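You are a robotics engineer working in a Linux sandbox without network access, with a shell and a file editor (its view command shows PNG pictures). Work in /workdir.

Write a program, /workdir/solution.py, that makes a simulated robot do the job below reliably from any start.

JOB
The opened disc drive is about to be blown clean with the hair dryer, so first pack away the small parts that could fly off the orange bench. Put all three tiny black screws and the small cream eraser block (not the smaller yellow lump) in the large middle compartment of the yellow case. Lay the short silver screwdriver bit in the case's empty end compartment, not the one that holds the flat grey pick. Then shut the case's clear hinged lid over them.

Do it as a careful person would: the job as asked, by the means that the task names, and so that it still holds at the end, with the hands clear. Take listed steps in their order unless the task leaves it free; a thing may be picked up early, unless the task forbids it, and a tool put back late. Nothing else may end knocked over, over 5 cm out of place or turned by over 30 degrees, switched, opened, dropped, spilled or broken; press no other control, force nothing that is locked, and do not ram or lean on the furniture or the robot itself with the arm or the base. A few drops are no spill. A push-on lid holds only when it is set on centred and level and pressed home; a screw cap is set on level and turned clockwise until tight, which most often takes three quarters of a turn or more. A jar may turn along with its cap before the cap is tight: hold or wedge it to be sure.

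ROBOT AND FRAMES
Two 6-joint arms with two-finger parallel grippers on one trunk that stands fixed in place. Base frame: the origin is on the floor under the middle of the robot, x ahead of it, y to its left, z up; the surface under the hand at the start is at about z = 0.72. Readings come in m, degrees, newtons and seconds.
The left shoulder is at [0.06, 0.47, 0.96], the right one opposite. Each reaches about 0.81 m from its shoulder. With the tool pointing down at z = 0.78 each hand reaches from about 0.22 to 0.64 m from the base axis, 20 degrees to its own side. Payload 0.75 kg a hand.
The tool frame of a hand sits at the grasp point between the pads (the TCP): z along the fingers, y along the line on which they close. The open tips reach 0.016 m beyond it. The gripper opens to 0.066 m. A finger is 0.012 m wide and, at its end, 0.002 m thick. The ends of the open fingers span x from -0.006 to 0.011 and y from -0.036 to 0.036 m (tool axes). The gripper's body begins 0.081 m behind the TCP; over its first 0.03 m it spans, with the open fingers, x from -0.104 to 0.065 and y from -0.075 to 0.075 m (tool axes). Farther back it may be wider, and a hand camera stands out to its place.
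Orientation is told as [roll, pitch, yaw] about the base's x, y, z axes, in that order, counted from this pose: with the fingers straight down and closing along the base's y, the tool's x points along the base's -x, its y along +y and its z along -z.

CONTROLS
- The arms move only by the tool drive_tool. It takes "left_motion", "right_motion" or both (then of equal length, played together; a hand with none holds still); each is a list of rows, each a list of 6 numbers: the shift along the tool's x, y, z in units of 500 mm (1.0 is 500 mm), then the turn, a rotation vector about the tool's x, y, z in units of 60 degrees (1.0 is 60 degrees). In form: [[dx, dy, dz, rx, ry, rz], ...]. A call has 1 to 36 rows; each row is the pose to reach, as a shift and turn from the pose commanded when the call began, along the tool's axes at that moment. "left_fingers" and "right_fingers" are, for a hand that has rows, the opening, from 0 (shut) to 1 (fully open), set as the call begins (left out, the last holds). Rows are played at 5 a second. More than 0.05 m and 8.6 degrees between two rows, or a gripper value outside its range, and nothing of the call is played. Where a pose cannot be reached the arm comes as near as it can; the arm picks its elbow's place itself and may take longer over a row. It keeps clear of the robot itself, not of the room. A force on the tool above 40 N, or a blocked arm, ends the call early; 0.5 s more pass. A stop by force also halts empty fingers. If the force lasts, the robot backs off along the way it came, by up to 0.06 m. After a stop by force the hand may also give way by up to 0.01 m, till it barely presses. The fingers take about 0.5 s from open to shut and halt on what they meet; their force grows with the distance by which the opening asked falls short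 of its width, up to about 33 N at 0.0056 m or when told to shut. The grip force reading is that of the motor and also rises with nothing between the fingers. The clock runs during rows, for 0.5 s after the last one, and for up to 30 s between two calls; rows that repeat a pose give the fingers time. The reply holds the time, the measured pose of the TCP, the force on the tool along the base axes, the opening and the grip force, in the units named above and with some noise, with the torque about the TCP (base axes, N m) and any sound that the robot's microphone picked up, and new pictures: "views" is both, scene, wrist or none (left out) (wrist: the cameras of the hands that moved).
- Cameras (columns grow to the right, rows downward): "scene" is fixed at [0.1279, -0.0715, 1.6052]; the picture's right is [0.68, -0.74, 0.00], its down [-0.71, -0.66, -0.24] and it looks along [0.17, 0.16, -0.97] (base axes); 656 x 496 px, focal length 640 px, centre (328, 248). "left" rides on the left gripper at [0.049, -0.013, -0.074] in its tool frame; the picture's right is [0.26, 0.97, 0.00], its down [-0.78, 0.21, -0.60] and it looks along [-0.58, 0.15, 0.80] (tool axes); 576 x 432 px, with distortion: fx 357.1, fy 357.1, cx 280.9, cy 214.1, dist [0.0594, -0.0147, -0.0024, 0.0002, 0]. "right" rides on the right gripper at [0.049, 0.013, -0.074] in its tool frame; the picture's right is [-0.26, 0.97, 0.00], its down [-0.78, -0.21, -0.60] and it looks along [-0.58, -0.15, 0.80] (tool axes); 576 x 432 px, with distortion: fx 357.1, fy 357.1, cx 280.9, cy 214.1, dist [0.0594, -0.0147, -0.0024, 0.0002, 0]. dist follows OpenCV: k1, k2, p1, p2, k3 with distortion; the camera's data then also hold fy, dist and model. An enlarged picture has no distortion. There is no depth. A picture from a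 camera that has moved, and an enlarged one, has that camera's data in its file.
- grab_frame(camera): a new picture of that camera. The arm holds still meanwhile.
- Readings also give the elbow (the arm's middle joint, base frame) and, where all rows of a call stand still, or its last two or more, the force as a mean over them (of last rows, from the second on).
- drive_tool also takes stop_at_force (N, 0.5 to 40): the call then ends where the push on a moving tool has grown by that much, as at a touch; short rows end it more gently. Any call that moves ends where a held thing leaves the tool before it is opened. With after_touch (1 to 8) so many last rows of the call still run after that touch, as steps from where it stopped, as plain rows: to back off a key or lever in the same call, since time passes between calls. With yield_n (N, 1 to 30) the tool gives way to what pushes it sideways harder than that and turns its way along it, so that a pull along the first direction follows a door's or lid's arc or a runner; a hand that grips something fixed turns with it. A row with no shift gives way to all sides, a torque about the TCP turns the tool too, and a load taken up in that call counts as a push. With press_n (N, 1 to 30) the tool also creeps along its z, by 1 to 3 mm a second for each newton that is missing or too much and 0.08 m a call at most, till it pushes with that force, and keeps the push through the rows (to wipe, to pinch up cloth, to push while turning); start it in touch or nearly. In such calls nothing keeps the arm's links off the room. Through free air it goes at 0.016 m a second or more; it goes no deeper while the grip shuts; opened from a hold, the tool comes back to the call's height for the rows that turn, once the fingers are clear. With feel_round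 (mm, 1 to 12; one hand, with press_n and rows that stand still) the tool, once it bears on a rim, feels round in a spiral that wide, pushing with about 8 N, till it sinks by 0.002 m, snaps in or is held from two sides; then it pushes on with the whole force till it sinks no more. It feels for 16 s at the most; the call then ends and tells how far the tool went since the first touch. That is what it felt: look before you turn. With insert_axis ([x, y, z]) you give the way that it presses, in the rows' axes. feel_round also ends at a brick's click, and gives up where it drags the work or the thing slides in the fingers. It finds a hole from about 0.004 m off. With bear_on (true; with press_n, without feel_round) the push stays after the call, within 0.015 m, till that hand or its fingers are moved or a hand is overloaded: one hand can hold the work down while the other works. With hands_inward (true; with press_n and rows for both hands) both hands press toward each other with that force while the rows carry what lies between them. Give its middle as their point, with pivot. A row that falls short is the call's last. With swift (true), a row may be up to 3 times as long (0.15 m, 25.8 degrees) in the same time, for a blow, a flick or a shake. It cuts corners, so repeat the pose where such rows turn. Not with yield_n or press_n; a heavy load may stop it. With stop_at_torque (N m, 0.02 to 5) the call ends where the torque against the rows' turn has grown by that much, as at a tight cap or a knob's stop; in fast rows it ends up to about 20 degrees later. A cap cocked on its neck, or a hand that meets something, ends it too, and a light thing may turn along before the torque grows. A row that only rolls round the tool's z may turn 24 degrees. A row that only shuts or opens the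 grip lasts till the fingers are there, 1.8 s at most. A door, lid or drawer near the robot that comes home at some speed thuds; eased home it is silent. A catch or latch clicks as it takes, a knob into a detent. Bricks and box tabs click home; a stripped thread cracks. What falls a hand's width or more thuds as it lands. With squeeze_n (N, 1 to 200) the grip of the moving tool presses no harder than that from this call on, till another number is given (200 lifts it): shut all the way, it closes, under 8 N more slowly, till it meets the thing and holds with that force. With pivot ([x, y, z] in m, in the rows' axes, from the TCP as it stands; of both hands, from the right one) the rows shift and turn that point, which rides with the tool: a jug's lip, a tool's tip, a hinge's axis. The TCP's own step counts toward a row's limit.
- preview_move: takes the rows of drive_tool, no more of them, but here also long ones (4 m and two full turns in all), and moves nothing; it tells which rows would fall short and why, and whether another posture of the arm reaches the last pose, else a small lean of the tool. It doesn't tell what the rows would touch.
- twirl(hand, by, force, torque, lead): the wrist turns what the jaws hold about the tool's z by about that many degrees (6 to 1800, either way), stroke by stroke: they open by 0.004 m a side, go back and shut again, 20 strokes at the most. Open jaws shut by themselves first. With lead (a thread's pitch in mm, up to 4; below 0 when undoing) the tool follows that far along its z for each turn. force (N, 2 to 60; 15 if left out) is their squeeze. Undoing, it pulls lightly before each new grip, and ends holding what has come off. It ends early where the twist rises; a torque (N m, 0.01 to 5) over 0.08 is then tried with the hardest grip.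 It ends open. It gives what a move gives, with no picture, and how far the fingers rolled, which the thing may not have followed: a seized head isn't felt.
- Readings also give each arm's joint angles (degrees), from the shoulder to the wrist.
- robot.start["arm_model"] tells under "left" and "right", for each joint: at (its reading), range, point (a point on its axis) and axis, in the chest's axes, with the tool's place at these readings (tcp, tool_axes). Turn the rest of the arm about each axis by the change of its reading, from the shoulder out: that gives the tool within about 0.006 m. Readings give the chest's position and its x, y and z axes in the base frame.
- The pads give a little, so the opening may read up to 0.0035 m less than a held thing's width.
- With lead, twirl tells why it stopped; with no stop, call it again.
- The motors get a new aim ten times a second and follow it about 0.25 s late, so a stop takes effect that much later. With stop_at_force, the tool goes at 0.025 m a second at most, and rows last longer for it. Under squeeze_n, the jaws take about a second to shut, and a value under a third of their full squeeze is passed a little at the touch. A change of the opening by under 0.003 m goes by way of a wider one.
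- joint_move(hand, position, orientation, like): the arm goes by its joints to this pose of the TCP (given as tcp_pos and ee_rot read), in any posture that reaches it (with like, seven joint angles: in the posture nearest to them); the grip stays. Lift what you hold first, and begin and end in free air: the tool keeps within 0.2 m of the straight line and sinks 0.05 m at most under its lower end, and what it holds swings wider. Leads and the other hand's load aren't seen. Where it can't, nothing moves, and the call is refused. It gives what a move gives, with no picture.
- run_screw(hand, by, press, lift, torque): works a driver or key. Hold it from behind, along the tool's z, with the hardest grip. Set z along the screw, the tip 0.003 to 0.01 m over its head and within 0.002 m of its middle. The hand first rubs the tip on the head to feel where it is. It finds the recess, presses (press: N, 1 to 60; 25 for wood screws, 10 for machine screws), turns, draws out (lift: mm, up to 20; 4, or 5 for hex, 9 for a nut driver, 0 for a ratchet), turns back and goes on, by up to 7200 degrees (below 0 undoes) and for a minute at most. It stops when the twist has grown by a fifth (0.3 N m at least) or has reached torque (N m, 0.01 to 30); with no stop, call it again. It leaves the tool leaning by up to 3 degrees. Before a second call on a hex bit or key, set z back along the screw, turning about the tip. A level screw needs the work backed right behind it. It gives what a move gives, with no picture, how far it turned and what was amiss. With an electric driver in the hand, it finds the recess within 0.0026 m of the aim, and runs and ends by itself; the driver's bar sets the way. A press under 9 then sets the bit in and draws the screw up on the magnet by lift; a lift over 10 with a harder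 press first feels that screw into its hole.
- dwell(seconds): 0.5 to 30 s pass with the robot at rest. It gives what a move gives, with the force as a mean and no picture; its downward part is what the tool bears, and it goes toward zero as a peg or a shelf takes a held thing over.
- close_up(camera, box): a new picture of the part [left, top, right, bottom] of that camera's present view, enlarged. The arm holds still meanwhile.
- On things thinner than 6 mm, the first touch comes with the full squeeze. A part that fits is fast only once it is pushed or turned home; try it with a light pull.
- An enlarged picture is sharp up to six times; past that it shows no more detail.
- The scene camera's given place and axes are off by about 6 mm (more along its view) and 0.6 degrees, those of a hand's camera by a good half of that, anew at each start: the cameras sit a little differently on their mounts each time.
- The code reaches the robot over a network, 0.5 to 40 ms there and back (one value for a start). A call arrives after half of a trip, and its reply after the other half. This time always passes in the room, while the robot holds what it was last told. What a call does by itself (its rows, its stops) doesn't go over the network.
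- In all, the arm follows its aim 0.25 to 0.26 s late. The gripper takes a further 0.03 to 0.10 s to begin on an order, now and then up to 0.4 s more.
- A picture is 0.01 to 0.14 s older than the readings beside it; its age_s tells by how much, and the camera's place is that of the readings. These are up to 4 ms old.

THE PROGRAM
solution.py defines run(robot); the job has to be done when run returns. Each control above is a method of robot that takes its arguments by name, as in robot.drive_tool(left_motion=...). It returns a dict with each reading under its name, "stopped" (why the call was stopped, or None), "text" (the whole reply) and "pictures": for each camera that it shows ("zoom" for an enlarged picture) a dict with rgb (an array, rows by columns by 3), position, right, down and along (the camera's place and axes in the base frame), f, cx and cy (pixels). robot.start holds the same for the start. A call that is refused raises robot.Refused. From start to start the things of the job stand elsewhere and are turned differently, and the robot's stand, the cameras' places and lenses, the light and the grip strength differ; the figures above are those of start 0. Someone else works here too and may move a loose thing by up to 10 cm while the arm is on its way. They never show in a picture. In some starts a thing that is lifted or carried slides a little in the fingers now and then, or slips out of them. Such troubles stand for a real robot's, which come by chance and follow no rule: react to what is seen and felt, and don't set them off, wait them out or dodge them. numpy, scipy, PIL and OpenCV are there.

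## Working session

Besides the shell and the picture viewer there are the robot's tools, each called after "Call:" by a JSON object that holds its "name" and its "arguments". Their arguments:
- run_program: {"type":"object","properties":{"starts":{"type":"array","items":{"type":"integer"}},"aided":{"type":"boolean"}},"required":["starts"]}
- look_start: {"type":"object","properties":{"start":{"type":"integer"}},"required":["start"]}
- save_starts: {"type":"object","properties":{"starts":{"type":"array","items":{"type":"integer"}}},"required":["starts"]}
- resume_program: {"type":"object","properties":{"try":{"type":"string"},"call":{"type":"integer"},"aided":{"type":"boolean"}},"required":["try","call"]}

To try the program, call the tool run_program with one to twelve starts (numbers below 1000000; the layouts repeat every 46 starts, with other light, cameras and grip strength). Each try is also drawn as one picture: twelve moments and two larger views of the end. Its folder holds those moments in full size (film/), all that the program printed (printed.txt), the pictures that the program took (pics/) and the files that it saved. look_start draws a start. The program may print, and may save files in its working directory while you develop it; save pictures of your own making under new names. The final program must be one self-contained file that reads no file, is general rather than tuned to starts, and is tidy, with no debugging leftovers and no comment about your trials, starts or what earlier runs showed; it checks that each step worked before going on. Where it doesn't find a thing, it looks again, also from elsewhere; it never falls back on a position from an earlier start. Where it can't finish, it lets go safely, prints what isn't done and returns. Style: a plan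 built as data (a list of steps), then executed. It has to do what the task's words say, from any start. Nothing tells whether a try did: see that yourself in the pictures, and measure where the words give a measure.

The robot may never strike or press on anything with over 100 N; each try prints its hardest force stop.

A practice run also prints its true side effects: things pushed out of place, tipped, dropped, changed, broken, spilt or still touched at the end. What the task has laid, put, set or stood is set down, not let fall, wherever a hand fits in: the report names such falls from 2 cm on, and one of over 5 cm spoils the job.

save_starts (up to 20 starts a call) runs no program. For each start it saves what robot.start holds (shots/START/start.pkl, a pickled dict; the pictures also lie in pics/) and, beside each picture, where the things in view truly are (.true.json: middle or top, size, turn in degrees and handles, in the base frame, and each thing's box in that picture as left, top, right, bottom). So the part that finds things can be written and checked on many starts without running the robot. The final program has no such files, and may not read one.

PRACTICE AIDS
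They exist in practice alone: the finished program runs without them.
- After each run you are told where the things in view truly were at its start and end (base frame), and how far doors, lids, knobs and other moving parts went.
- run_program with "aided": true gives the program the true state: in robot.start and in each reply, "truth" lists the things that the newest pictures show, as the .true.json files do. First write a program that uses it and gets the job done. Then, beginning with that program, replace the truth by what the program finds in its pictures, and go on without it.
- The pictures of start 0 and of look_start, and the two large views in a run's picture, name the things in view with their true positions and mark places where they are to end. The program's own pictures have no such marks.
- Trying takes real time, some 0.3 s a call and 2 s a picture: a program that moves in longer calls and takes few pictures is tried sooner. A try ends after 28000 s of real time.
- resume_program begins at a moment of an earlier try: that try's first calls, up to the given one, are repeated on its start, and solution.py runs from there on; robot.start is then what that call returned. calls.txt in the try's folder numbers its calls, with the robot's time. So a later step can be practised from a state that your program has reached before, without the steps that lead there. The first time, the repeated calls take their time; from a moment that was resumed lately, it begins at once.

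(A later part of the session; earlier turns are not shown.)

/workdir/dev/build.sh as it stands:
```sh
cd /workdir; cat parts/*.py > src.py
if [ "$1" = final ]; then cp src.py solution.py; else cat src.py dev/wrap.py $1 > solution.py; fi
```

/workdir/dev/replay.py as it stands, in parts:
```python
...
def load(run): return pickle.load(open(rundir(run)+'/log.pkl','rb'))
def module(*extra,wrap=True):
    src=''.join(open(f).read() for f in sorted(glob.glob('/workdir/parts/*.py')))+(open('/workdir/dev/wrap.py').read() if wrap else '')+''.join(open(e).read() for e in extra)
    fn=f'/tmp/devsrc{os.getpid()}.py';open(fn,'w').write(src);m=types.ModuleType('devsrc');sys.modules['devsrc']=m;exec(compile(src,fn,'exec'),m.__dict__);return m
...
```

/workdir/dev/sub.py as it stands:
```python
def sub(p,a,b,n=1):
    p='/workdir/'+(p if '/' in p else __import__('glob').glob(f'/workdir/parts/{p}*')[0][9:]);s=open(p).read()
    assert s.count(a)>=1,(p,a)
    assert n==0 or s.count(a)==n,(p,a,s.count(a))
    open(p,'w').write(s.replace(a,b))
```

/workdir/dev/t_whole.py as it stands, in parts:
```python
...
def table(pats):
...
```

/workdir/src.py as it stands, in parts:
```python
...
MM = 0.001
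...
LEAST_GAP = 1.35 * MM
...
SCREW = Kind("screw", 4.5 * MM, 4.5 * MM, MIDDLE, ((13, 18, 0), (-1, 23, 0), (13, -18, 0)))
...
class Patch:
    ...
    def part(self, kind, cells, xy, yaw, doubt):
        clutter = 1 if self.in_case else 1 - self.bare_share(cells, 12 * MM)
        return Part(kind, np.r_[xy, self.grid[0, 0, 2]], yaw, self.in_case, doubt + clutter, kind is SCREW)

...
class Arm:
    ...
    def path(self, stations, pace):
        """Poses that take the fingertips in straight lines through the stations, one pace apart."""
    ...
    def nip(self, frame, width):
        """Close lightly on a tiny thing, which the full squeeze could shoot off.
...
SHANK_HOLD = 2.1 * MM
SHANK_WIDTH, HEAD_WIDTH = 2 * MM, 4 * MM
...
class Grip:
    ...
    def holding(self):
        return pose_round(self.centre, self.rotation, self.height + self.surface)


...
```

```bash
cd /workdir; cat > dev/t_g22.py <<'EOF'
import sys;sys.path.insert(0,'/workdir/dev')
from replay import *
np.set_printoptions(precision=1,suppress=True,linewidth=250)
m=module()
for run in sorted(glob.glob('runs/%s_*'%sys.argv[1])):
    L=load(os.path.abspath(run))
    for l in open(run+'/dev.txt'):
        if ' TRY ' in l:
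            d=eval(l.split(' TRY ',1)[1],{'np':np}); e=int(l.split()[0]); s=d['side']
            if d['up']: continue
            idx=[i for i in range(d['k'],e+1) if 'squeeze_n' in L[i][1]]
            if not idx: continue
            z0=L[d['k']][2][s+'_tcp_pos'][2]*1000
            Z=np.array([L[i][2][s+'_tcp_pos'][2]*1000 for i in idx])-z0
            print(run[-3:],d['k'],'OK ' if d['ok'] else 'BAD',d['pitch'],d['across'],'z',Z[[0,min(5,len(Z)-1),min(10,len(Z)-1),-1]],' '.join(f'{g}' + (f'/{f}' if f>.3 else '') for a,g,f in d['seq'][2:16]),d['after'])
EOF
python dev/t_g22.py 058; python - <<'EOF'
import sys;sys.path.insert(0,'/workdir/dev')
from t_whole import *
R=table(['04*','05[0-5]*'])
Ly=[r for r in R if not r['up']]
print(len(Ly),sum(r['ok'] for r in Ly))
for r in Ly: print(r['run'],r['k'],r['pitch'],r['ok'],r['seq'][:4],r['moved'])
EOF
```

```text
129 540 OK  0 0 z [0.9 0.5 1.4 1.4] 5.7 5.3 4.9 5.7 5.3 4.6 3.8/1.8 (3.8, 2.3)
129 571 BAD 0 0 z [1.  1.5 2.2 1.2] 4.9 6.1 4.2 4.6 4.6 5.3 4.2 4.2 4.6 4.6 4.6 3.8 3.4 4.6 None
129 912 BAD 10 0 z [0.2 2.4 3.3 2.9] 6.1 6.1 6.1 5.7 5.3 4.2 4.6/0.5 4.6 3.8 4.6 3.4 4.6 4.6 4.6 None
129 1012 BAD 25 150 z [0.9 2.  3.2 1.8] 5.3 4.6 4.9 4.9 3.4 5.3 4.6 4.9 3.4 4.6 4.2 4.2 4.2 4.6 None
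139 778 BAD 30 195 z [0.8 1.4 1.9 2.1] 5.9 5.6 5.0 4.0 4.3 4.6 3.0 4.0 4.0 4.3 4.3 2.6 3.3 4.6 None
140 187 OK  20 75 z [1.5 1.6 0.2 3. ] 6.7 5.3 4.3 4.8 3.8 3.6 3.6 4.8 3.4 4.3 4.6 4.3 4.8 3.1/0.6 (3.4, 2.5)
140 393 OK  0 0 z [0.8 1.6 2.  2. ] 5.3 4.6 5.3 4.6 5.3 4.6/0.7 3.8/2.5 (3.8, 2.2)
140 427 BAD 0 0 z [0.5 1.2 1.6 2.1] 5.0 6.0 5.8 5.8 5.3 4.6 3.1 4.6 4.1 4.3 4.3 4.8 3.6 3.8 None
140 681 BAD -15 60 z [1.  1.5 2.3 1.4] 5.5 5.0 5.0 4.1 4.3 4.6 4.8 3.6 4.3 4.6 4.1 4.1 4.3 4.3/0.5 (1.4, 0.1)
140 775 BAD 30 180 z [0.1 1.1 1.4 1.4] 5.3 4.8/0.4 5.5 4.8 3.8/1.1 (3.8, 0.4)
140 825 BAD -15 15 z [1.6 2.5 2.7 2.1] 7.0 5.8 5.5 5.0 3.8 3.8 3.6 4.3 4.3 4.8 3.4 2.9 3.4 4.6 None
140 926 BAD 30 0 z [1.1 1.3 0.8 2.2] 6.0 6.0 5.0 4.1/0.4 4.1 4.3/0.8 4.3 4.8 4.8 3.4 4.8 3.1 4.3 4.3 None
140 1019 BAD -20 120 z [1.4 1.6 1.3 1.9] 6.7 5.3/0.4 4.6/0.4 5.0 4.1 4.3 4.6 4.8 3.8 3.1 4.3 4.6 3.8 3.1 None
140 1122 BAD 35 285 z [1.  1.4 2.1 1.6] 6.5 5.0 4.1 4.3 4.3 4.6 3.4 4.6 3.6 4.8 3.6 2.9 4.1 3.8 None
143 197 OK  0 0 z [0.8 1.7 0.4 0.4] 6.1 6.1 4.6/0.6 5.1 4.3 4.6 4.0/2.5 (4.0, 2.4)
143 231 BAD 0 0 z [0.6 2.2 2.2 2.6] 6.0 5.8 5.0 4.2/0.9 4.3 4.8 4.0 3.7 3.2 4.5 3.7 3.3 4.6 3.9 None
143 484 BAD 0 0 z [0.8 1.3 4.4 3.4] 5.0 6.0 4.0 4.0 4.5/0.9 5.0 4.0 4.0 4.0 4.0 4.0 4.0 4.0 4.0 (2.9, 0.1)
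143 558 OK  0 180 z [0.4 1.9 2.  1. ] 6.9 5.8 4.8 5.6 5.1 4.2 4.5 5.0 3.9/0.9 3.9/0.8 3.9/0.9 3.9/1.0 3.9/1.0 3.9/0.7 (3.7, 2.3)
143 617 OK  0 0 z [1.1 1.8 0.7 0.7] 6.1 4.5/0.8 5.0 4.3/0.9 4.6 3.9/1.9 (3.9, 1.9)
143 651 BAD 0 165 z [1.8 1.1 1.4 1.4] 6.7 5.6 5.0 4.0 4.2 4.3 4.6 4.6 3.0/27.9 (4.6, 0.2)
143 704 OK  0 345 z [0.6 1.6 2.7 3.6] 6.1 4.6/0.7 5.1 4.5/0.5 5.1 4.0 4.3 4.5 2.9 3.7 4.5 4.0 4.2 4.3 (1.9, 1.1)
143 836 BAD 0 165 z [2.5 2.3 3.3 2.2] 5.7 5.3 4.6 5.3 4.5 5.0 4.2/0.8 4.0 4.0 4.0 4.0 4.0 4.0 4.0 None
143 941 OK  0 195 z [1.4 3.  1.9 0.9] 5.8 5.8 5.6 5.1 4.6/0.9 5.1 5.0 4.0 4.0 4.0 4.0 4.5 3.7/2.5 (3.7, 2.5)
143 994 BAD 0 15 z [0.9 2.2 0.4 4.5] 5.6 5.1 4.3/0.6 5.0 3.9/0.6 4.0/0.9 4.0 4.0 4.0 4.0 4.0 4.0 4.0 4.0 (2.5, 0.0)
143 1077 OK  0 180 z [1.2 2.2 1.9 1.9] 5.8 5.8 5.6 5.1 4.3/1.0 4.8 3.7/2.2 (3.7, 2.1)
146 431 BAD 0 345 z [1.  1.5 1.9 1.3] 5.7 5.7 5.3 4.9 3.4 4.9 4.2 4.2 4.2 4.2 4.2 4.2 4.2 4.6 None
146 683 BAD 0 180 z [1.3 1.2 1.6 1.6] 6.5 4.6 5.3 4.6/0.4 5.3 4.9 4.9 3.8 3.8 3.0 4.2 4.2 4.2 4.2 None
146 781 BAD 0 0 z [1.  1.5 1.2 1.6] 6.5 4.9 5.7 5.3 4.2 4.6 4.9 3.4 3.0 3.8 3.4 3.8 3.4 4.2 None
147 397 OK  0 180 z [0.8 1.3 1.4 1.4] 6.3 4.4 4.9 4.1/0.5 4.4/1.1 (4.4, 0.5)
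147 423 BAD -10 0 z [1.7 1.9 1.6 1.4] 6.3 4.4 5.1 4.3 4.4 4.4/0.4 4.9 3.9/0.9 4.1/0.8 4.3/1.1 (4.1, 0.0)
147 486 BAD 0 180 z [0.6 1.9 1.4 1.9] 6.6 5.3 4.6 5.3 4.4 4.8 3.4 4.9 3.7 2.9 3.7 3.1 4.1 4.3 None
147 734 OK  0 180 z [1.4 1.5 1.5 1.5] 5.3 4.4 4.9 4.3/1.0 4.8/0.4 4.8/0.6 4.1/2.1 (4.1, 2.2)
147 764 OK  0 0 z [1.3 1.4 1.8 1.8] 6.1 4.4/0.8 4.9 4.1 4.4/0.6 4.9 4.3/1.2 (4.3, 1.5)
147 953 BAD 5 180 z [0.5 1.2 1.4 1.5] 6.8 5.6 5.3 4.4 5.1 4.3 4.4 4.9 3.9/0.8 3.7/1.3 (3.6, 0.0)
147 1011 BAD 5 210 z [2.3 1.1 1.3 1.3] 5.8 5.8 5.3 4.9/0.9 4.4/1.1 (4.1, 0.0)
147 1055 BAD 5 150 z [0.2 0.2 5.3 5.3] 6.5 4.9 6.0 5.8 5.4 4.8 4.9 4.1 0.0/3.6 (4.1, 0.0)
147 1111 OK  10 180 z [0.9 0.2 0.2 0.2] 5.4 4.9 6.0/0.7 4.3/1.5 (4.3, 1.5)
43 34
046/141 178 40.0 False [(0.8, 0)] [ 1. 40.]
046/149 203 10.0 False [(2.9, 7)] [ 3. -1.]
050/117 1463 40.0 True [(3.5, 11)] None
050/117 1480 40.0 False [(2.0, 1), (1.5, 0), (1.8, 0), (1.5, 0)] [-96. 209.]
050/131 1690 -5.0 True [(3.4, 12)] None
050/131 1703 -5.0 True [(3.4, 15)] None
050/131 1722 0.0 True [(3.5, 14)] None
050/131 1736 0.0 True [(3.5, 14)] None
050/139 1659 40.0 True [(3.3, 9)] None
050/139 1672 40.0 False [(3.3, 7)] [ 4. -0.]
050/139 1699 40.0 True [(3.6, 8)] None
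050/139 1712 40.0 True [(3.6, 8)] None
050/139 1725 40.0 True [(3.6, 8)] None
050/139 1738 40.0 True [(3.6, 8)] None
050/140 1662 35.0 True [(3.1, 14)] None
050/140 1677 35.0 True [(3.1, 13)] None
050/140 1691 35.0 True [(3.1, 11)] None
050/140 1709 35.0 True [(3.6, 15)] None
050/140 1729 35.0 False [(1.2, 0)] [ 5. -5.]
050/140 1761 40.0 True [(1.4, 0), (1.0, 2)] None
050/141 136 40.0 False [(2.2, 0), (0.5, 0)] [1. 0.]
050/141 880 40.0 False [(1.0, 0)] [1. 2.]
050/141 916 -45.0 False [(0.5, 0)] [-3. -2.]
050/141 946 -50.0 False [(1.0, 0)] [-9. -0.]
050/141 1147 0.0 True [(3.5, 9)] None
050/141 1590 0.0 True [(3.5, 11)] None
050/141 1604 0.0 True [(3.5, 12)] None
050/141 1617 0.0 True [(3.5, 12)] None
050/141 1647 0.0 True [(3.5, 9)] None
050/141 1660 0.0 True [(3.5, 8)] None
050/141 1673 0.0 True [(3.2, 9)] None
050/146 233 25.0 True [(2.7, 6)] None
050/146 267 0.0 True [(3.4, 9)] None
050/146 522 -5.0 True [(3.4, 8)] None
050/146 535 5.0 True [(3.8, 9)] None
050/146 550 -5.0 True [(3.4, 8)] None
050/146 1028 5.0 True [(3.4, 9)] None
050/149 1327 0.0 True [(3.4, 11)] None
050/149 1344 -5.0 True [(3.6, 11)] None
050/149 1357 -5.0 True [(3.3, 10)] None
050/149 1371 -5.0 True [(3.6, 11)] None
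050/149 1384 -5.0 True [(3.4, 9)] None
050/149 1397 -5.0 True [(3.3, 11)] None
```

```bash
cd /workdir; python dev/t_g21.py 056 | head -4;  python dev/t_g21.py 057 | head -2; python - <<'EOF'
import sys; sys.path.insert(0,'dev')
from sub import sub
sub('50','''# How much wider than a tiny thing the fingers are told to stop, one time after the other.
NIP_STEPS = np.interp(range(36), (0, 3, 8, 20, 35), (3.5, 1.2, 0, -0.5, -2.5)) * MM
''','''# The openings that the fingers go for, one after the other, to take a screw by its shank.
NIP_GAPS = np.interp(range(26), (0, 3, 8, 23), (5.5 * MM, 3.2 * MM, 2 * MM, LEAST_GAP))
''')
sub('50','''    def nip(self, frame, width):
        """Close lightly on a tiny thing, which the full squeeze could shoot off.

        Whatever stops the fingers well short of the opening asked gets the full squeeze, and they miss each opening
        by up to a millimetre. So they go for ever narrower ones, which also centres the thing, until they feel it.
''','''    def nip(self, frame):
        """Close lightly on a standing screw, which the full squeeze could shoot off.

        Whatever stops the fingers well short of the opening asked gets the full squeeze, and they miss each opening
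        by up to a millimetre. So they go for ever narrower ones, which also centres the screw, until they feel it.
''')
sub('50','for gap in np.maximum(width + NIP_STEPS, LEAST_GAP):','for gap in NIP_GAPS:')
sub('70','''        if part.kind is SCREW:
            arm.nip(grip.holding(), SHANK_WIDTH if part.upright else HEAD_WIDTH)
''','''        if part.upright:
            arm.nip(grip.holding())
''')
sub('60','''SHANK_WIDTH, HEAD_WIDTH = 2 * MM, 4 * MM
''','')
sub('60','''        """How far over the part's underside the fingers take it; they cannot feel a screw while they rub the bench."""
        if self.part.kind is not SCREW:
            return self.least_height
        return np.maximum(self.least_height + MM, SHANK_HOLD * self.part.upright)
''','''        """How far over the part's underside the fingers take it."""
        return np.maximum(self.least_height + MM, SHANK_HOLD) if self.part.upright else self.least_height
''')
EOF
bash dev/build.sh
```

```text
up flat 98 fail 2 tries [ 3.  9. 10. 12. 14. 19.] gap [ 0 93  1  0  2  0] force [16 28 45  6  1  0] after [ 0  0  1  0 13 11]
up pitched 143 fail 8 tries [ 6.   9.  11.  12.  14.3 18. ] gap [  0 131   4   0   0   0] force [16 46 69  4  0  0] after [ 0  0  2  4 11 18]
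lying flat 4 fail 4 tries [0. 0. 0. 0. 0. 0.] gap [0 0 0 0 0 0] force [0 0 0 0 0 0] after [4 0 0 0 0 0]
lying pitched 10 fail 8 tries [1. 1. 1. 1. 1. 1.] gap [0 0 0 0 0 1] force [0 0 1 1 0 0] after [9 0 0 0 0 0]
up flat 50 fail 2 tries [ 6.   8.   9.5 11.  13.  16. ] gap [ 0 46  0  1  1  0] force [10 14 20  2  1  1] after [1 0 0 0 4 6]
up pitched 72 fail 2 tries [ 5.   8.   9.5 11.  15.  17. ] gap [ 0 68  0  0  2  0] force [19 25 21  4  1  0] after [ 1  0  0  3 10  6]
```

Call:
{"name": "run_program", "arguments": {"starts": [150,151,152,153,154,155,156,157,158,159,160,161]}}

```text
start 150: the program ran to its end; ended at 389 s after 264 calls; force stops 0; side effects: none; picture: runs/059_start150/film.png
truly, at the start (base frame, m): laptop screw middle [0.525, 0.147, 0.723], turned 147.0 degrees; screw case middle well top [0.475, -0.072, 0.723], turned -90.0 degrees; laptop screw middle [0.428, -0.165, 0.723], turned -5.0 degrees; eraser middle [0.508, 0.038, 0.723], turned 65.0 degrees; driver bit middle [0.426, -0.01, 0.723], turned 175.0 degrees; screw case near well top [0.433, -0.072, 0.723], turned -90.0 degrees; clear case lid middle [0.48, -0.126, 0.774], turned to 110.0 degrees (shut 0.0, open 180.0); screw case middle [0.48, -0.07, 0.729], turned -90.0 degrees; prying pick middle [0.524, -0.055, 0.724], turned -90.0 degrees; hair dryer cord middle [0.593, -0.253, 0.726]; test lead middle [0.607, 0.325, 0.73]; red meter plug middle [0.651, 0.316, 0.758], turned -102.0 degrees; network plug middle [0.603, 0.356, 0.724], turned -137.0 degrees; mains tester middle [0.723, -0.211, 0.727], turned 5.0 degrees; flat screwdriver middle [0.765, -0.221, 0.729], turned 12.0 degrees; near memory clip middle [0.717, -0.038, 0.748], turned to 0.0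 degrees (shut 0.0, open 4.0)
truly, at the end (base frame, m): laptop screw middle [0.495, -0.061, 0.726], turned 88.0 degrees; screw case middle well top [0.473, -0.07, 0.723], turned -90.0 degrees; eraser middle [0.465, -0.087, 0.726], turned -2.0 degrees; driver bit middle [0.432, -0.072, 0.726], turned -90.0 degrees; screw case near well top [0.431, -0.071, 0.723], turned -90.0 degrees; clear case lid middle [0.478, -0.07, 0.739], turned to -0.0 degrees (shut 0.0, open 180.0); floor fan vanes middle [0.284, -0.664, 0.99], turned to 0.0 degrees (shut 0.0, open 180.0); network plug middle [0.603, 0.356, 0.724], turned -137.0 degrees; test lead middle [0.607, 0.325, 0.73]; hair dryer cord middle [0.593, -0.253, 0.726]; phone plug middle [0.62, 0.518, 0.726], turned 98.0 degrees; red meter plug middle [0.651, 0.316, 0.758], turned -102.0 degrees; black meter plug middle [0.668, 0.396, 0.758], turned -102.0 degrees
truly, parts that move: clear case lid turns from 0 (shut) to 180 (open) degrees: 110 at the start, -0 to 110.1 on the way, -0 at the end; near memory clip turns from 0 (shut) to 4 (open) degrees: 0 at the start, 0 to 0 on the way, 0 at the end; black laptop lid turns from 0 (shut) to 125 (open) degrees: -0 at the start, -0 to -0 on the way, -0 at the end; far memory clip turns from 0 (shut) to 4 (open) degrees: 0 at the start, 0 to 0 on the way, 0 at the end; laser sled slides from 0 (shut) to 16 (open) mm: 0 at the start, 0 to 0 on the way, 0 at the end; zero knob turns from -90 (shut) to 90 (open) degrees: -0 at the start, -0 to -0 on the way, -0 at the end; range dial turns from 0 (shut) to 330 (open) degrees: -0 at the start, -0 to -0 on the way, -0 at the end; floor fan vanes turns from 0 (shut) to 180 (open) degrees: 0 at the start, 0 to 0 on the way,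 0 at the end
The screws, the eraser and the bit are packed and the lid is shut.

start 151: the program ran to its end; ended at 433 s after 308 calls; force stops 0; side effects: none; picture: runs/059_start151/film.png
truly, at the start (base frame, m): screw case middle well top [0.375, -0.072, 0.723], turned -90.0 degrees; laptop screw middle [0.421, -0.276, 0.723], turned -26.0 degrees; eraser middle [0.383, 0.098, 0.723], turned -121.0 degrees; driver bit middle [0.432, 0.044, 0.723], turned 120.0 degrees; screw case near well top [0.333, -0.072, 0.723], turned -90.0 degrees; clear case lid middle [0.38, -0.126, 0.774], turned to 110.0 degrees (shut 0.0, open 180.0); screw case middle [0.38, -0.07, 0.729], turned -90.0 degrees; prying pick middle [0.424, -0.055, 0.724], turned -90.0 degrees; hair dryer cord middle [0.493, -0.253, 0.726]; mains tester middle [0.622, -0.211, 0.727], turned 5.0 degrees; flat screwdriver middle [0.665, -0.221, 0.729], turned 11.0 degrees; near memory clip middle [0.617, -0.038, 0.748], turned to 0.0 degrees (shut 0.0, open 4.0); memory module middle [0.651, -0.03, 0.746], turned -85.0 degrees; opened laptop middle [0.646, -0.019, 0.74], turned -85.0 degrees; test lead middle [0.507, 0.325, 0.73]; black laptop lid middle [0.645, -0.019, 0.723], turned to -0.0 degrees (shut 0.0, open 125.0)
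truly, at the end (base frame, m): screw case middle well top [0.372, -0.071, 0.723], turned -90.0 degrees; eraser middle [0.366, -0.09, 0.726], turned 1.0 degrees; driver bit middle [0.336, -0.069, 0.726], turned 90.0 degrees; screw case near well top [0.33, -0.071, 0.723], turned -90.0 degrees; clear case lid middle [0.377, -0.07, 0.739], turned to -0.0 degrees (shut 0.0, open 180.0); network plug middle [0.503, 0.356, 0.724], turned -137.0 degrees; test lead middle [0.507, 0.325, 0.73]; hair dryer cord middle [0.493, -0.253, 0.726]; phone plug middle [0.52, 0.517, 0.726], turned 98.0 degrees; white network cable middle [0.548, 0.482, 0.736]; white usb lead middle [0.551, 0.479, 0.734]; rosin lump middle [0.592, -0.443, 0.744], turned -90.0 degrees; charger cable middle [0.551, 0.529, 0.726]; test lead middle [0.607, 0.364, 0.748]; zero knob middle [0.604, 0.308, 0.755], turned to -0.0 degrees (shut -90.0, open 90.0); solder coil middle [0.621, -0.467, 0.746], turned -90.0 degrees
truly, parts that move: clear case lid turns from 0 (shut) to 180 (open) degrees: 110 at the start, -0 to 110.1 on the way, -0 at the end; near memory clip turns from 0 (shut) to 4 (open) degrees: 0 at the start, 0 to 0 on the way, 0 at the end; black laptop lid turns from 0 (shut) to 125 (open) degrees: -0 at the start, -0 to -0 on the way, -0 at the end; zero knob turns from -90 (shut) to 90 (open) degrees: -0 at the start, -0 to -0 on the way, -0 at the end; far memory clip turns from 0 (shut) to 4 (open) degrees: 0 at the start, 0 to 0 on the way, 0 at the end; laser sled slides from 0 (shut) to 16 (open) mm: 0 at the start, 0 to 0 on the way, 0 at the end; drive spindle turns from 0 (shut) to 360 (open) degrees: -0 at the start, -0 to -0 on the way, -0 at the end; silver laptop lid turns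 from 0 (shut) to 130 (open) degrees: -0 at the start, -0 to -0 on the way, -0 at the end
The screws, the eraser and the bit are packed and the lid is shut.

start 152: the program ran to its end; ended at 423 s after 299 calls; force stops 0; side effects: none; picture: runs/059_start152/film.png
truly, at the start (base frame, m): screw case middle well top [0.457, 0.002, 0.723], turned -45.0 degrees; laptop screw middle [0.566, -0.21, 0.723], turned -38.0 degrees; eraser middle [0.333, 0.132, 0.723], turned 83.0 degrees; driver bit middle [0.251, 0.081, 0.723], turned -98.0 degrees; screw case near well top [0.428, -0.027, 0.723], turned -45.0 degrees; clear case lid middle [0.499, -0.033, 0.774], turned to 110.0 degrees (shut 0.0, open 180.0); screw case middle [0.46, 0.007, 0.729], turned -45.0 degrees; prying pick middle [0.48, 0.048, 0.724], turned -45.0 degrees; hair dryer cord middle [0.669, -0.042, 0.726]; near memory clip middle [0.604, 0.198, 0.748], turned to 0.0 degrees (shut 0.0, open 4.0); test lead middle [0.27, 0.377, 0.73]; laser sled middle [0.565, 0.333, 0.76], slid to 0.0 (shut 0.0, open 0.016); memory module middle [0.623, 0.227, 0.746], turned -40.0 degrees; network plug middle [0.245, 0.395, 0.724], turned -92.0 degrees; opened laptop middle [0.612, 0.231, 0.74], turned -40.0 degrees; black laptop lid middle [0.611, 0.23, 0.723], turned to -0.0 degrees (shut 0.0, open 125.0)
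truly, at the end (base frame, m): screw case middle well top [0.455, 0.002, 0.723], turned -45.0 degrees; eraser middle [0.462, -0.015, 0.726], turned 45.0 degrees; driver bit middle [0.427, -0.026, 0.726], turned -45.0 degrees; screw case near well top [0.426, -0.028, 0.723], turned -45.0 degrees; clear case lid middle [0.458, 0.006, 0.739], turned to -0.0 degrees (shut 0.0, open 180.0); range dial middle [0.307, 0.452, 0.756], turned to -0.0 degrees (shut 0.0, open 330.0); zero knob middle [0.351, 0.433, 0.755], turned to -0.0 degrees (shut -90.0, open 90.0); test lead middle [0.27, 0.377, 0.73]; test lead middle [0.313, 0.475, 0.748]; network plug middle [0.245, 0.395, 0.724], turned -92.0 degrees; multimeter middle [0.34, 0.471, 0.737], turned -57.0 degrees; white usb lead middle [0.192, 0.516, 0.734]; white network cable middle [0.187, 0.516, 0.736]; phone plug middle [0.282, 0.529, 0.723], turned -40.0 degrees; test probe middle [0.313, 0.557, 0.733], turned 39.0 degrees; network plug middle [0.278, 0.566, 0.726], turned -3.0 degrees
truly, parts that move: clear case lid turns from 0 (shut) to 180 (open) degrees: 110 at the start, -0 to 110.1 on the way, -0 at the end; near memory clip turns from 0 (shut) to 4 (open) degrees: 0 at the start, 0 to 0 on the way, 0 at the end; laser sled slides from 0 (shut) to 16 (open) mm: 0 at the start, 0 to 0 on the way, 0 at the end; black laptop lid turns from 0 (shut) to 125 (open) degrees: -0 at the start, -0 to -0 on the way, -0 at the end; range dial turns from 0 (shut) to 330 (open) degrees: -0 at the start, -0 to -0 on the way, -0 at the end; zero knob turns from -90 (shut) to 90 (open) degrees: -0 at the start, -0 to -0 on the way, -0 at the end; far memory clip turns from 0 (shut) to 4 (open) degrees: 0 at the start,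 0 to 0 on the way, 0 at the end
The screws, the eraser and the bit are packed and the lid is shut.

start 153: the program ran to its end; ended at 441 s after 336 calls; force stops 0; side effects: none; picture: runs/059_start153/film.png
truly, at the start (base frame, m): screw case middle well top [0.492, 0.038, 0.723], turned -45.0 degrees; laptop screw middle [0.378, 0.045, 0.723], turned -73.0 degrees; eraser middle [0.385, 0.2, 0.723], turned 3.0 degrees; driver bit middle [0.448, 0.156, 0.723], turned -48.0 degrees; screw case near well top [0.463, 0.009, 0.723], turned -45.0 degrees; clear case lid middle [0.535, 0.003, 0.774], turned to 110.0 degrees (shut 0.0, open 180.0); red meter plug middle [0.343, 0.437, 0.758], turned -57.0 degrees; prying pick middle [0.515, 0.084, 0.724], turned -45.0 degrees; screw case middle [0.495, 0.043, 0.729], turned -45.0 degrees; test lead middle [0.305, 0.412, 0.73]; zero knob middle [0.386, 0.468, 0.755], turned to -0.0 degrees (shut -90.0, open 90.0); network plug middle [0.28, 0.431, 0.724], turned -92.0 degrees; range dial middle [0.343, 0.488, 0.756], turned to -0.0 degrees (shut 0.0, open 330.0); laser sled middle [0.6, 0.368, 0.76], slid to 0.0 (shut 0.0, open 0.016); near memory clip middle [0.64, 0.233, 0.748], turned to 0.0 degrees (shut 0.0, open 4.0); black meter plug middle [0.298, 0.505, 0.758], turned -57.0 degrees
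truly, at the end (base frame, m): screw case middle well top [0.489, 0.034, 0.723], turned -45.0 degrees; laptop screw middle [0.513, 0.038, 0.726], turned 152.0 degrees; eraser middle [0.497, 0.02, 0.726], turned 45.0 degrees; driver bit middle [0.458, 0.006, 0.726], turned -45.0 degrees; screw case near well top [0.46, 0.005, 0.723], turned -45.0 degrees; clear case lid middle [0.492, 0.038, 0.739], turned to -0.0 degrees (shut 0.0, open 180.0); red meter plug middle [0.343, 0.437, 0.758], turned -57.0 degrees; black meter plug middle [0.298, 0.505, 0.758], turned -57.0 degrees; test lead middle [0.305, 0.412, 0.73]; range dial middle [0.343, 0.488, 0.756], turned to -0.0 degrees (shut 0.0, open 330.0); network plug middle [0.28, 0.431, 0.724], turned -92.0 degrees; zero knob middle [0.386, 0.468, 0.755], turned to -0.0 degrees (shut -90.0, open 90.0); test lead middle [0.348, 0.51, 0.748]; multimeter middle [0.375, 0.506, 0.737], turned -57.0 degrees; white network cable middle [0.223, 0.552, 0.736]; white usb lead middle [0.227, 0.551, 0.734]
truly, parts that move: clear case lid turns from 0 (shut) to 180 (open) degrees: 110 at the start, -0 to 110.1 on the way, -0 at the end; zero knob turns from -90 (shut) to 90 (open) degrees: -0 at the start, -0 to -0 on the way, -0 at the end; range dial turns from 0 (shut) to 330 (open) degrees: -0 at the start, -0 to -0 on the way, -0 at the end; laser sled slides from 0 (shut) to 16 (open) mm: 0 at the start, 0 to 0 on the way, 0 at the end; near memory clip turns from 0 (shut) to 4 (open) degrees: 0 at the start, 0 to 0 on the way, 0 at the end; black laptop lid turns from 0 (shut) to 125 (open) degrees: -0 at the start, -0 to -0 on the way, -0 at the end; far memory clip turns from 0 (shut) to 4 (open) degrees: 0 at the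 start, 0 to 0 on the way, 0 at the end; drive spindle turns from 0 (shut) to 360 (open) degrees: -0 at the start, -0 to -0 on the way, -0 at the end
Could not put the third screw in the middle compartment at this attempt: the screw is not where it was seen.
Could not put the third screw in the middle compartment at this attempt: the left fingers feel nothing between them.
The screws, the eraser and the bit are packed and the lid is shut.

start 154: the program ran to its end; ended at 385 s after 281 calls; force stops 0; side effects: none; picture: runs/059_start154/film.png
truly, at the start (base frame, m): screw case middle well top [0.492, -0.033, 0.723], turned -45.0 degrees; laptop screw middle [0.429, 0.122, 0.723], turned 10.0 degrees; laptop screw middle [0.441, -0.098, 0.723], turned -122.0 degrees; eraser middle [0.363, 0.14, 0.723], turned -157.0 degrees; driver bit middle [0.293, 0.023, 0.723], turned 74.0 degrees; screw case near well top [0.463, -0.062, 0.723], turned -45.0 degrees; clear case lid middle [0.535, -0.068, 0.774], turned to 110.0 degrees (shut 0.0, open 180.0); screw case middle [0.495, -0.028, 0.729], turned -45.0 degrees; prying pick middle [0.515, 0.013, 0.724], turned -45.0 degrees; test lead middle [0.306, 0.341, 0.73]; near memory clip middle [0.64, 0.162, 0.748], turned to 0.0 degrees (shut 0.0, open 4.0); laser sled middle [0.601, 0.297, 0.76], slid to 0.0 (shut 0.0, open 0.016); network plug middle [0.28, 0.36, 0.724], turned -92.0 degrees; memory module middle [0.659, 0.192, 0.746], turned -40.0 degrees; opened laptop middle [0.647, 0.196, 0.74], turned -40.0 degrees; range dial middle [0.343, 0.417, 0.756], turned to -0.0 degrees (shut 0.0, open 330.0)
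truly, at the end (base frame, m): screw case middle well top [0.489, -0.036, 0.723], turned -45.0 degrees; laptop screw middle [0.49, -0.01, 0.726], turned 30.0 degrees; eraser middle [0.498, -0.054, 0.726], turned -136.0 degrees; driver bit middle [0.464, -0.067, 0.726], turned 136.0 degrees; screw case near well top [0.46, -0.065, 0.723], turned -45.0 degrees; clear case lid middle [0.492, -0.032, 0.739], turned to -0.0 degrees (shut 0.0, open 180.0); range dial middle [0.343, 0.417, 0.756], turned to -0.0 degrees (shut 0.0, open 330.0); test lead middle [0.349, 0.439, 0.748]; zero knob middle [0.386, 0.398, 0.755], turned to -0.0 degrees (shut -90.0, open 90.0); network plug middle [0.28, 0.36, 0.724], turned -92.0 degrees; test lead middle [0.306, 0.341, 0.73]; white network cable middle [0.223, 0.481, 0.736]; white usb lead middle [0.227, 0.481, 0.734]; multimeter middle [0.375, 0.435, 0.737], turned -57.0 degrees; usb plug middle [0.226, 0.497, 0.731], turned 133.0 degrees; phone plug middle [0.317, 0.494, 0.723], turned -40.0 degrees
truly, parts that move: clear case lid turns from 0 (shut) to 180 (open) degrees: 110 at the start, -0 to 110.1 on the way, -0 at the end; near memory clip turns from 0 (shut) to 4 (open) degrees: 0 at the start, 0 to 0 on the way, 0 at the end; laser sled slides from 0 (shut) to 16 (open) mm: 0 at the start, 0 to 0 on the way, 0 at the end; range dial turns from 0 (shut) to 330 (open) degrees: -0 at the start, -0 to -0 on the way, -0 at the end; zero knob turns from -90 (shut) to 90 (open) degrees: -0 at the start, -0 to -0 on the way, -0 at the end; black laptop lid turns from 0 (shut) to 125 (open) degrees: -0 at the start, -0 to -0 on the way, -0 at the end; far memory clip turns from 0 (shut) to 4 (open) degrees: 0 at the start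, 0 to 0 on the way, 0 at the end; drive spindle turns from 0 (shut) to 360 (open) degrees: -0 at the start, -0 to -0 on the way, -0 at the end
The screws, the eraser and the bit are packed and the lid is shut.

start 155: the program ran to its end; ended at 465 s after 345 calls; force stops 0; side effects: none; picture: runs/059_start155/film.png
truly, at the start (base frame, m): screw case middle well top [0.492, -0.033, 0.723], turned -45.0 degrees; laptop screw middle [0.592, -0.168, 0.723], turned -23.0 degrees; eraser middle [0.422, 0.05, 0.723], turned -157.0 degrees; driver bit middle [0.366, -0.101, 0.723], turned -122.0 degrees; screw case near well top [0.463, -0.062, 0.723], turned -45.0 degrees; clear case lid middle [0.535, -0.068, 0.774], turned to 110.0 degrees (shut 0.0, open 180.0); prying pick middle [0.515, 0.013, 0.724], turned -45.0 degrees; screw case middle [0.495, -0.028, 0.729], turned -45.0 degrees; near memory clip middle [0.64, 0.162, 0.748], turned to 0.0 degrees (shut 0.0, open 4.0); laser sled middle [0.601, 0.297, 0.76], slid to 0.0 (shut 0.0, open 0.016); memory module middle [0.659, 0.192, 0.746], turned -40.0 degrees; test lead middle [0.306, 0.341, 0.73]; opened laptop middle [0.647, 0.196, 0.74], turned -40.0 degrees; black laptop lid middle [0.646, 0.195, 0.723], turned to -0.0 degrees (shut 0.0, open 125.0); drive spindle middle [0.638, 0.289, 0.76], turned to -0.0 degrees (shut 0.0, open 360.0); disc drive middle [0.639, 0.287, 0.758], turned -56.0 degrees
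truly, at the end (base frame, m): screw case middle well top [0.492, -0.033, 0.723], turned -45.0 degrees; eraser middle [0.501, -0.052, 0.726], turned -135.0 degrees; driver bit middle [0.463, -0.06, 0.726], turned -46.0 degrees; screw case near well top [0.462, -0.062, 0.723], turned -45.0 degrees; clear case lid middle [0.495, -0.029, 0.739], turned to -0.0 degrees (shut 0.0, open 180.0); range dial middle [0.343, 0.417, 0.756], turned to -0.0 degrees (shut 0.0, open 330.0); test lead middle [0.349, 0.439, 0.748]; zero knob middle [0.386, 0.398, 0.755], turned to -0.0 degrees (shut -90.0, open 90.0); test lead middle [0.306, 0.341, 0.73]; network plug middle [0.28, 0.36, 0.724], turned -92.0 degrees; multimeter middle [0.375, 0.435, 0.737], turned -57.0 degrees; white network cable middle [0.223, 0.481, 0.736]; white usb lead middle [0.227, 0.481, 0.734]; usb plug middle [0.226, 0.497, 0.731], turned 133.0 degrees; phone plug middle [0.317, 0.494, 0.723], turned -40.0 degrees; test probe middle [0.349, 0.522, 0.733], turned 39.0 degrees
truly, parts that move: clear case lid turns from 0 (shut) to 180 (open) degrees: 110 at the start, -0 to 110.1 on the way, -0 at the end; near memory clip turns from 0 (shut) to 4 (open) degrees: 0 at the start, 0 to 0 on the way, 0 at the end; laser sled slides from 0 (shut) to 16 (open) mm: 0 at the start, 0 to 0 on the way, 0 at the end; black laptop lid turns from 0 (shut) to 125 (open) degrees: -0 at the start, -0 to -0 on the way, -0 at the end; drive spindle turns from 0 (shut) to 360 (open) degrees: -0 at the start, -0 to -0 on the way, -0 at the end; range dial turns from 0 (shut) to 330 (open) degrees: -0 at the start, -0 to -0 on the way, -0 at the end; zero knob turns from -90 (shut) to 90 (open) degrees: -0 at the start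, -0 to -0 on the way, -0 at the end; far memory clip turns from 0 (shut) to 4 (open) degrees: 0 at the start, 0 to 0 on the way, 0 at the end
Could not put the eraser in the middle compartment at this attempt: the eraser does not go into its compartment.
The screws, the eraser and the bit are packed and the lid is shut.

start 156: the program ran to its end; ended at 407 s after 286 calls; force stops 0; side effects: none; picture: runs/059_start156/film.png
truly, at the start (base frame, m): laptop screw middle [0.436, 0.168, 0.723], turned -3.0 degrees; screw case middle well top [0.375, -0.072, 0.723], turned -90.0 degrees; laptop screw middle [0.446, -0.194, 0.723], turned -179.0 degrees; eraser middle [0.343, 0.014, 0.723], turned -174.0 degrees; driver bit middle [0.407, 0.002, 0.723], turned 135.0 degrees; screw case near well top [0.333, -0.072, 0.723], turned -90.0 degrees; clear case lid middle [0.38, -0.126, 0.774], turned to 110.0 degrees (shut 0.0, open 180.0); screw case middle [0.38, -0.07, 0.729], turned -90.0 degrees; hair dryer cord middle [0.493, -0.253, 0.726]; prying pick middle [0.424, -0.055, 0.724], turned -90.0 degrees; red meter plug middle [0.551, 0.316, 0.758], turned -102.0 degrees; test lead middle [0.507, 0.325, 0.73]; mains tester middle [0.622, -0.211, 0.727], turned 5.0 degrees; flat screwdriver middle [0.665, -0.221, 0.729], turned 11.0 degrees; zero knob middle [0.604, 0.308, 0.755], turned to -0.0 degrees (shut -90.0, open 90.0); network plug middle [0.503, 0.356, 0.724], turned -137.0 degrees
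truly, at the end (base frame, m): laptop screw middle [0.394, -0.093, 0.726], turned -79.0 degrees; screw case middle well top [0.374, -0.075, 0.723], turned -90.0 degrees; eraser middle [0.366, -0.091, 0.726], turned -5.0 degrees; driver bit middle [0.334, -0.078, 0.726], turned -90.0 degrees; screw case near well top [0.332, -0.075, 0.723], turned -90.0 degrees; clear case lid middle [0.379, -0.074, 0.739], turned to -0.0 degrees (shut 0.0, open 180.0); network plug middle [0.503, 0.356, 0.724], turned -137.0 degrees; test lead middle [0.507, 0.325, 0.73]; red meter plug middle [0.551, 0.316, 0.758], turned -102.0 degrees; hair dryer cord middle [0.493, -0.253, 0.726]; black meter plug middle [0.568, 0.396, 0.758], turned -102.0 degrees; phone plug middle [0.52, 0.517, 0.726], turned 98.0 degrees; white network cable middle [0.548, 0.482, 0.736]; white usb lead middle [0.551, 0.479, 0.734]; range dial middle [0.587, 0.352, 0.756], turned to -0.0 degrees (shut 0.0, open 330.0); rosin lump middle [0.592, -0.443, 0.744], turned -90.0 degrees
truly, parts that move: clear case lid turns from 0 (shut) to 180 (open) degrees: 110 at the start, -0 to 110.2 on the way, -0 at the end; zero knob turns from -90 (shut) to 90 (open) degrees: -0 at the start, -0 to -0 on the way, -0 at the end; near memory clip turns from 0 (shut) to 4 (open) degrees: 0 at the start, 0 to 0 on the way, 0 at the end; range dial turns from 0 (shut) to 330 (open) degrees: -0 at the start, -0 to -0 on the way, -0 at the end; black laptop lid turns from 0 (shut) to 125 (open) degrees: -0 at the start, -0 to -0 on the way, -0 at the end; far memory clip turns from 0 (shut) to 4 (open) degrees: 0 at the start, 0 to 0 on the way, 0 at the end; laser sled slides from 0 (shut) to 16 (open) mm: 0 at the start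, 0 to 0 on the way, 0 at the end; drive spindle turns from 0 (shut) to 360 (open) degrees: -0 at the start, -0 to -0 on the way, -0 at the end
The screws, the eraser and the bit are packed and the lid is shut.

start 157: the program ran to its end; ended at 407 s after 287 calls; force stops 0; side effects: none; picture: runs/059_start157/film.png
truly, at the start (base frame, m): laptop screw middle [0.448, 0.1, 0.723], turned -5.0 degrees; screw case middle well top [0.492, -0.033, 0.723], turned -45.0 degrees; eraser middle [0.409, 0.031, 0.723], turned -126.0 degrees; driver bit middle [0.273, -0.045, 0.723], turned 160.0 degrees; screw case near well top [0.463, -0.062, 0.723], turned -45.0 degrees; clear case lid middle [0.535, -0.068, 0.774], turned to 110.0 degrees (shut 0.0, open 180.0); prying pick middle [0.515, 0.013, 0.724], turned -45.0 degrees; screw case middle [0.495, -0.028, 0.729], turned -45.0 degrees; near memory clip middle [0.64, 0.162, 0.748], turned to 0.0 degrees (shut 0.0, open 4.0); test lead middle [0.306, 0.341, 0.73]; laser sled middle [0.601, 0.297, 0.76], slid to 0.0 (shut 0.0, open 0.016); memory module middle [0.659, 0.192, 0.746], turned -40.0 degrees; zero knob middle [0.386, 0.398, 0.755], turned to -0.0 degrees (shut -90.0, open 90.0); opened laptop middle [0.647, 0.196, 0.74], turned -40.0 degrees; black laptop lid middle [0.646, 0.195, 0.723], turned to -0.0 degrees (shut 0.0, open 125.0); drive spindle middle [0.638, 0.289, 0.76], turned to -0.0 degrees (shut 0.0, open 360.0)
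truly, at the end (base frame, m): laptop screw middle [0.53, -0.036, 0.725], turned -83.0 degrees; screw case middle well top [0.492, -0.033, 0.723], turned -45.0 degrees; eraser middle [0.499, -0.053, 0.726], turned -135.0 degrees; driver bit middle [0.464, -0.061, 0.726], turned -45.0 degrees; screw case near well top [0.463, -0.062, 0.723], turned -45.0 degrees; clear case lid middle [0.495, -0.029, 0.739], turned to -0.0 degrees (shut 0.0, open 180.0); range dial middle [0.343, 0.417, 0.756], turned to -0.0 degrees (shut 0.0, open 330.0); test lead middle [0.349, 0.439, 0.748]; zero knob middle [0.386, 0.398, 0.755], turned to -0.0 degrees (shut -90.0, open 90.0); network plug middle [0.28, 0.36, 0.724], turned -92.0 degrees; test lead middle [0.306, 0.341, 0.73]; white network cable middle [0.223, 0.481, 0.736]; white usb lead middle [0.227, 0.481, 0.734]; multimeter middle [0.375, 0.435, 0.737], turned -57.0 degrees; test probe middle [0.349, 0.522, 0.733], turned 39.0 degrees; phone charger middle [0.201, 0.524, 0.731], turned 133.0 degrees
truly, parts that move: clear case lid turns from 0 (shut) to 180 (open) degrees: 110 at the start, -0 to 110.1 on the way, -0 at the end; near memory clip turns from 0 (shut) to 4 (open) degrees: 0 at the start, 0 to 0 on the way, 0 at the end; laser sled slides from 0 (shut) to 16 (open) mm: 0 at the start, 0 to 0 on the way, 0 at the end; zero knob turns from -90 (shut) to 90 (open) degrees: -0 at the start, -0 to -0 on the way, -0 at the end; black laptop lid turns from 0 (shut) to 125 (open) degrees: -0 at the start, -0 to -0 on the way, -0 at the end; drive spindle turns from 0 (shut) to 360 (open) degrees: -0 at the start, -0 to -0 on the way, -0 at the end; range dial turns from 0 (shut) to 330 (open) degrees: -0 at the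 start, -0 to -0 on the way, -0 at the end; far memory clip turns from 0 (shut) to 4 (open) degrees: 0 at the start, 0 to 0 on the way, 0 at the end
The screws, the eraser and the bit are packed and the lid is shut.

start 158: the program ran to its end; ended at 408 s after 276 calls; force stops 0; side effects: none; picture: runs/059_start158/film.png
truly, at the start (base frame, m): screw case middle well top [0.457, 0.003, 0.723], turned -45.0 degrees; laptop screw middle [0.615, -0.121, 0.723], turned 80.0 degrees; eraser middle [0.39, 0.117, 0.723], turned 9.0 degrees; driver bit middle [0.301, 0.12, 0.723], turned -110.0 degrees; screw case near well top [0.428, -0.027, 0.723], turned -45.0 degrees; clear case lid middle [0.499, -0.032, 0.774], turned to 110.0 degrees (shut 0.0, open 180.0); prying pick middle [0.48, 0.049, 0.724], turned -45.0 degrees; screw case middle [0.46, 0.007, 0.729], turned -45.0 degrees; near memory clip middle [0.604, 0.198, 0.748], turned to 0.0 degrees (shut 0.0, open 4.0); laser sled middle [0.565, 0.333, 0.76], slid to 0.0 (shut 0.0, open 0.016); memory module middle [0.623, 0.227, 0.746], turned -40.0 degrees; opened laptop middle [0.612, 0.231, 0.74], turned -40.0 degrees; black laptop lid middle [0.611, 0.23, 0.723], turned to -0.0 degrees (shut 0.0, open 125.0); drive spindle middle [0.602, 0.324, 0.76], turned to -0.0 degrees (shut 0.0, open 360.0); test lead middle [0.27, 0.377, 0.73]; disc drive middle [0.603, 0.323, 0.758], turned -56.0 degrees
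truly, at the end (base frame, m): screw case middle well top [0.457, 0.003, 0.723], turned -45.0 degrees; eraser middle [0.465, -0.012, 0.726], turned 46.0 degrees; driver bit middle [0.429, -0.027, 0.726], turned -44.0 degrees; screw case near well top [0.428, -0.027, 0.723], turned -45.0 degrees; clear case lid middle [0.46, 0.007, 0.739], turned to -0.0 degrees (shut 0.0, open 180.0); red meter plug middle [0.307, 0.401, 0.758], turned -57.0 degrees; black meter plug middle [0.263, 0.47, 0.758], turned -57.0 degrees; range dial middle [0.307, 0.452, 0.756], turned to -0.0 degrees (shut 0.0, open 330.0); zero knob middle [0.351, 0.433, 0.755], turned to -0.0 degrees (shut -90.0, open 90.0); test lead middle [0.313, 0.475, 0.748]; test lead middle [0.27, 0.377, 0.73]; network plug middle [0.245, 0.395, 0.724], turned -92.0 degrees; multimeter middle [0.339, 0.471, 0.737], turned -57.0 degrees; white usb lead middle [0.192, 0.516, 0.734]; white network cable middle [0.187, 0.516, 0.736]; phone plug middle [0.282, 0.529, 0.723], turned -40.0 degrees
truly, parts that move: clear case lid turns from 0 (shut) to 180 (open) degrees: 110 at the start, -0 to 110.1 on the way, -0 at the end; near memory clip turns from 0 (shut) to 4 (open) degrees: 0 at the start, 0 to 0 on the way, 0 at the end; laser sled slides from 0 (shut) to 16 (open) mm: 0 at the start, 0 to 0 on the way, 0 at the end; black laptop lid turns from 0 (shut) to 125 (open) degrees: -0 at the start, -0 to -0 on the way, -0 at the end; drive spindle turns from 0 (shut) to 360 (open) degrees: -0 at the start, -0 to -0 on the way, -0 at the end; range dial turns from 0 (shut) to 330 (open) degrees: -0 at the start, -0 to -0 on the way, -0 at the end; zero knob turns from -90 (shut) to 90 (open) degrees: -0 at the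 start, -0 to -0 on the way, -0 at the end; far memory clip turns from 0 (shut) to 4 (open) degrees: 0 at the start, 0 to 0 on the way, 0 at the end
The screws, the eraser and the bit are packed and the lid is shut.

start 159: the program ran to its end; ended at 2750 s after 1235 calls; force stops 0; side effects: none; picture: runs/059_start159/film.png
truly, at the start (base frame, m): screw case middle well top [0.457, 0.003, 0.723], turned -45.0 degrees; laptop screw middle [0.428, -0.208, 0.723], turned 29.0 degrees; eraser middle [0.305, 0.161, 0.723], turned -1.0 degrees; driver bit middle [0.284, -0.056, 0.723], turned 105.0 degrees; screw case near well top [0.428, -0.027, 0.723], turned -45.0 degrees; clear case lid middle [0.499, -0.032, 0.774], turned to 110.0 degrees (shut 0.0, open 180.0); prying pick middle [0.48, 0.049, 0.724], turned -45.0 degrees; screw case middle [0.46, 0.007, 0.729], turned -45.0 degrees; near memory clip middle [0.604, 0.198, 0.748], turned to 0.0 degrees (shut 0.0, open 4.0); laser sled middle [0.565, 0.333, 0.76], slid to 0.0 (shut 0.0, open 0.016); memory module middle [0.623, 0.227, 0.746], turned -40.0 degrees; red meter plug middle [0.307, 0.401, 0.758], turned -57.0 degrees; opened laptop middle [0.612, 0.231, 0.74], turned -40.0 degrees; black laptop lid middle [0.611, 0.23, 0.723], turned to -0.0 degrees (shut 0.0, open 125.0); drive spindle middle [0.602, 0.324, 0.76], turned to -0.0 degrees (shut 0.0, open 360.0); test lead middle [0.27, 0.377, 0.73]
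truly, at the end (base frame, m): screw case middle well top [0.456, 0.001, 0.723], turned -45.0 degrees; eraser middle [0.463, -0.01, 0.73], turned 43.0 degrees; driver bit middle [0.43, -0.023, 0.726], turned 135.0 degrees; screw case near well top [0.427, -0.028, 0.723], turned -45.0 degrees; clear case lid middle [0.498, -0.034, 0.774], turned to 110.1 degrees (shut 0.0, open 180.0); red meter plug middle [0.307, 0.401, 0.758], turned -57.0 degrees; range dial middle [0.307, 0.452, 0.756], turned to -0.0 degrees (shut 0.0, open 330.0); black meter plug middle [0.263, 0.47, 0.758], turned -57.0 degrees; zero knob middle [0.351, 0.433, 0.755], turned to -0.0 degrees (shut -90.0, open 90.0); test lead middle [0.313, 0.475, 0.748]; test lead middle [0.27, 0.377, 0.73]; network plug middle [0.245, 0.395, 0.724], turned -92.0 degrees; multimeter middle [0.339, 0.471, 0.737], turned -57.0 degrees; phone plug middle [0.282, 0.529, 0.723], turned -40.0 degrees; white usb lead middle [0.192, 0.516, 0.734]; white network cable middle [0.187, 0.516, 0.736]
truly, parts that move: clear case lid turns from 0 (shut) to 180 (open) degrees: 110 at the start, 110 to 110.1 on the way, 110.1 at the end; near memory clip turns from 0 (shut) to 4 (open) degrees: 0 at the start, 0 to 0 on the way, 0 at the end; laser sled slides from 0 (shut) to 16 (open) mm: 0 at the start, 0 to 0 on the way, 0 at the end; black laptop lid turns from 0 (shut) to 125 (open) degrees: -0 at the start, -0 to -0 on the way, -0 at the end; drive spindle turns from 0 (shut) to 360 (open) degrees: -0 at the start, -0 to -0 on the way, -0 at the end; range dial turns from 0 (shut) to 330 (open) degrees: -0 at the start, -0 to -0 on the way, -0 at the end; zero knob turns from -90 (shut) to 90 (open) degrees: -0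 at the start, -0 to -0 on the way, -0 at the end; far memory clip turns from 0 (shut) to 4 (open) degrees: 0 at the start, 0 to 0 on the way, 0 at the end
Could not put the first screw in the middle compartment at this attempt: the screw is not properly in the fingers.
Could not check that the screws are still in the case at this attempt: the screw is not where it was seen.
Could not check that the screws are still in the case at this attempt: the screw is not where it was seen.
Could not check that the screws are still in the case at this attempt: the screw is not where it was seen.
Could not check that the screws are still in the case at this attempt: the screw is not in its compartment.
Could not check that the screws are still in the case at this attempt: the screw is not where it was seen.
Could not check that the screws are still in the case at this attempt: the screw is not where it was seen.
Could not check that the screws are still in the case at this attempt: the screw is not in its compartment.
Could not check that the screws are still in the case at this attempt: the screw is not where it was seen.
Could not check that the screws are still in the case at this attempt: the screw is not in its compartment.
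Could not check that the screws are still in the case at this attempt: the left hand has no free way.
Could not check that the screws are still in the case at this attempt: the screw is not where it was seen.
Could not check that the screws are still in the case at this attempt: the left hand has no free way.
Could not check that the screws are still in the case at this attempt: the screw is not in its compartment.
Could not check that the screws are still in the case at this attempt: the screw is not in its compartment.
Could not check that the screws are still in the case at this attempt: the screw is not in its compartment.
Not done: check that the screws are still in the case; check that the eraser is still in the case; check that the bit is still in the case; shut the lid; take the hands clear.

start 160: the program ran to its end; ended at 434 s after 275 calls; force stops 0; side effects: none; picture: runs/059_start160/film.png
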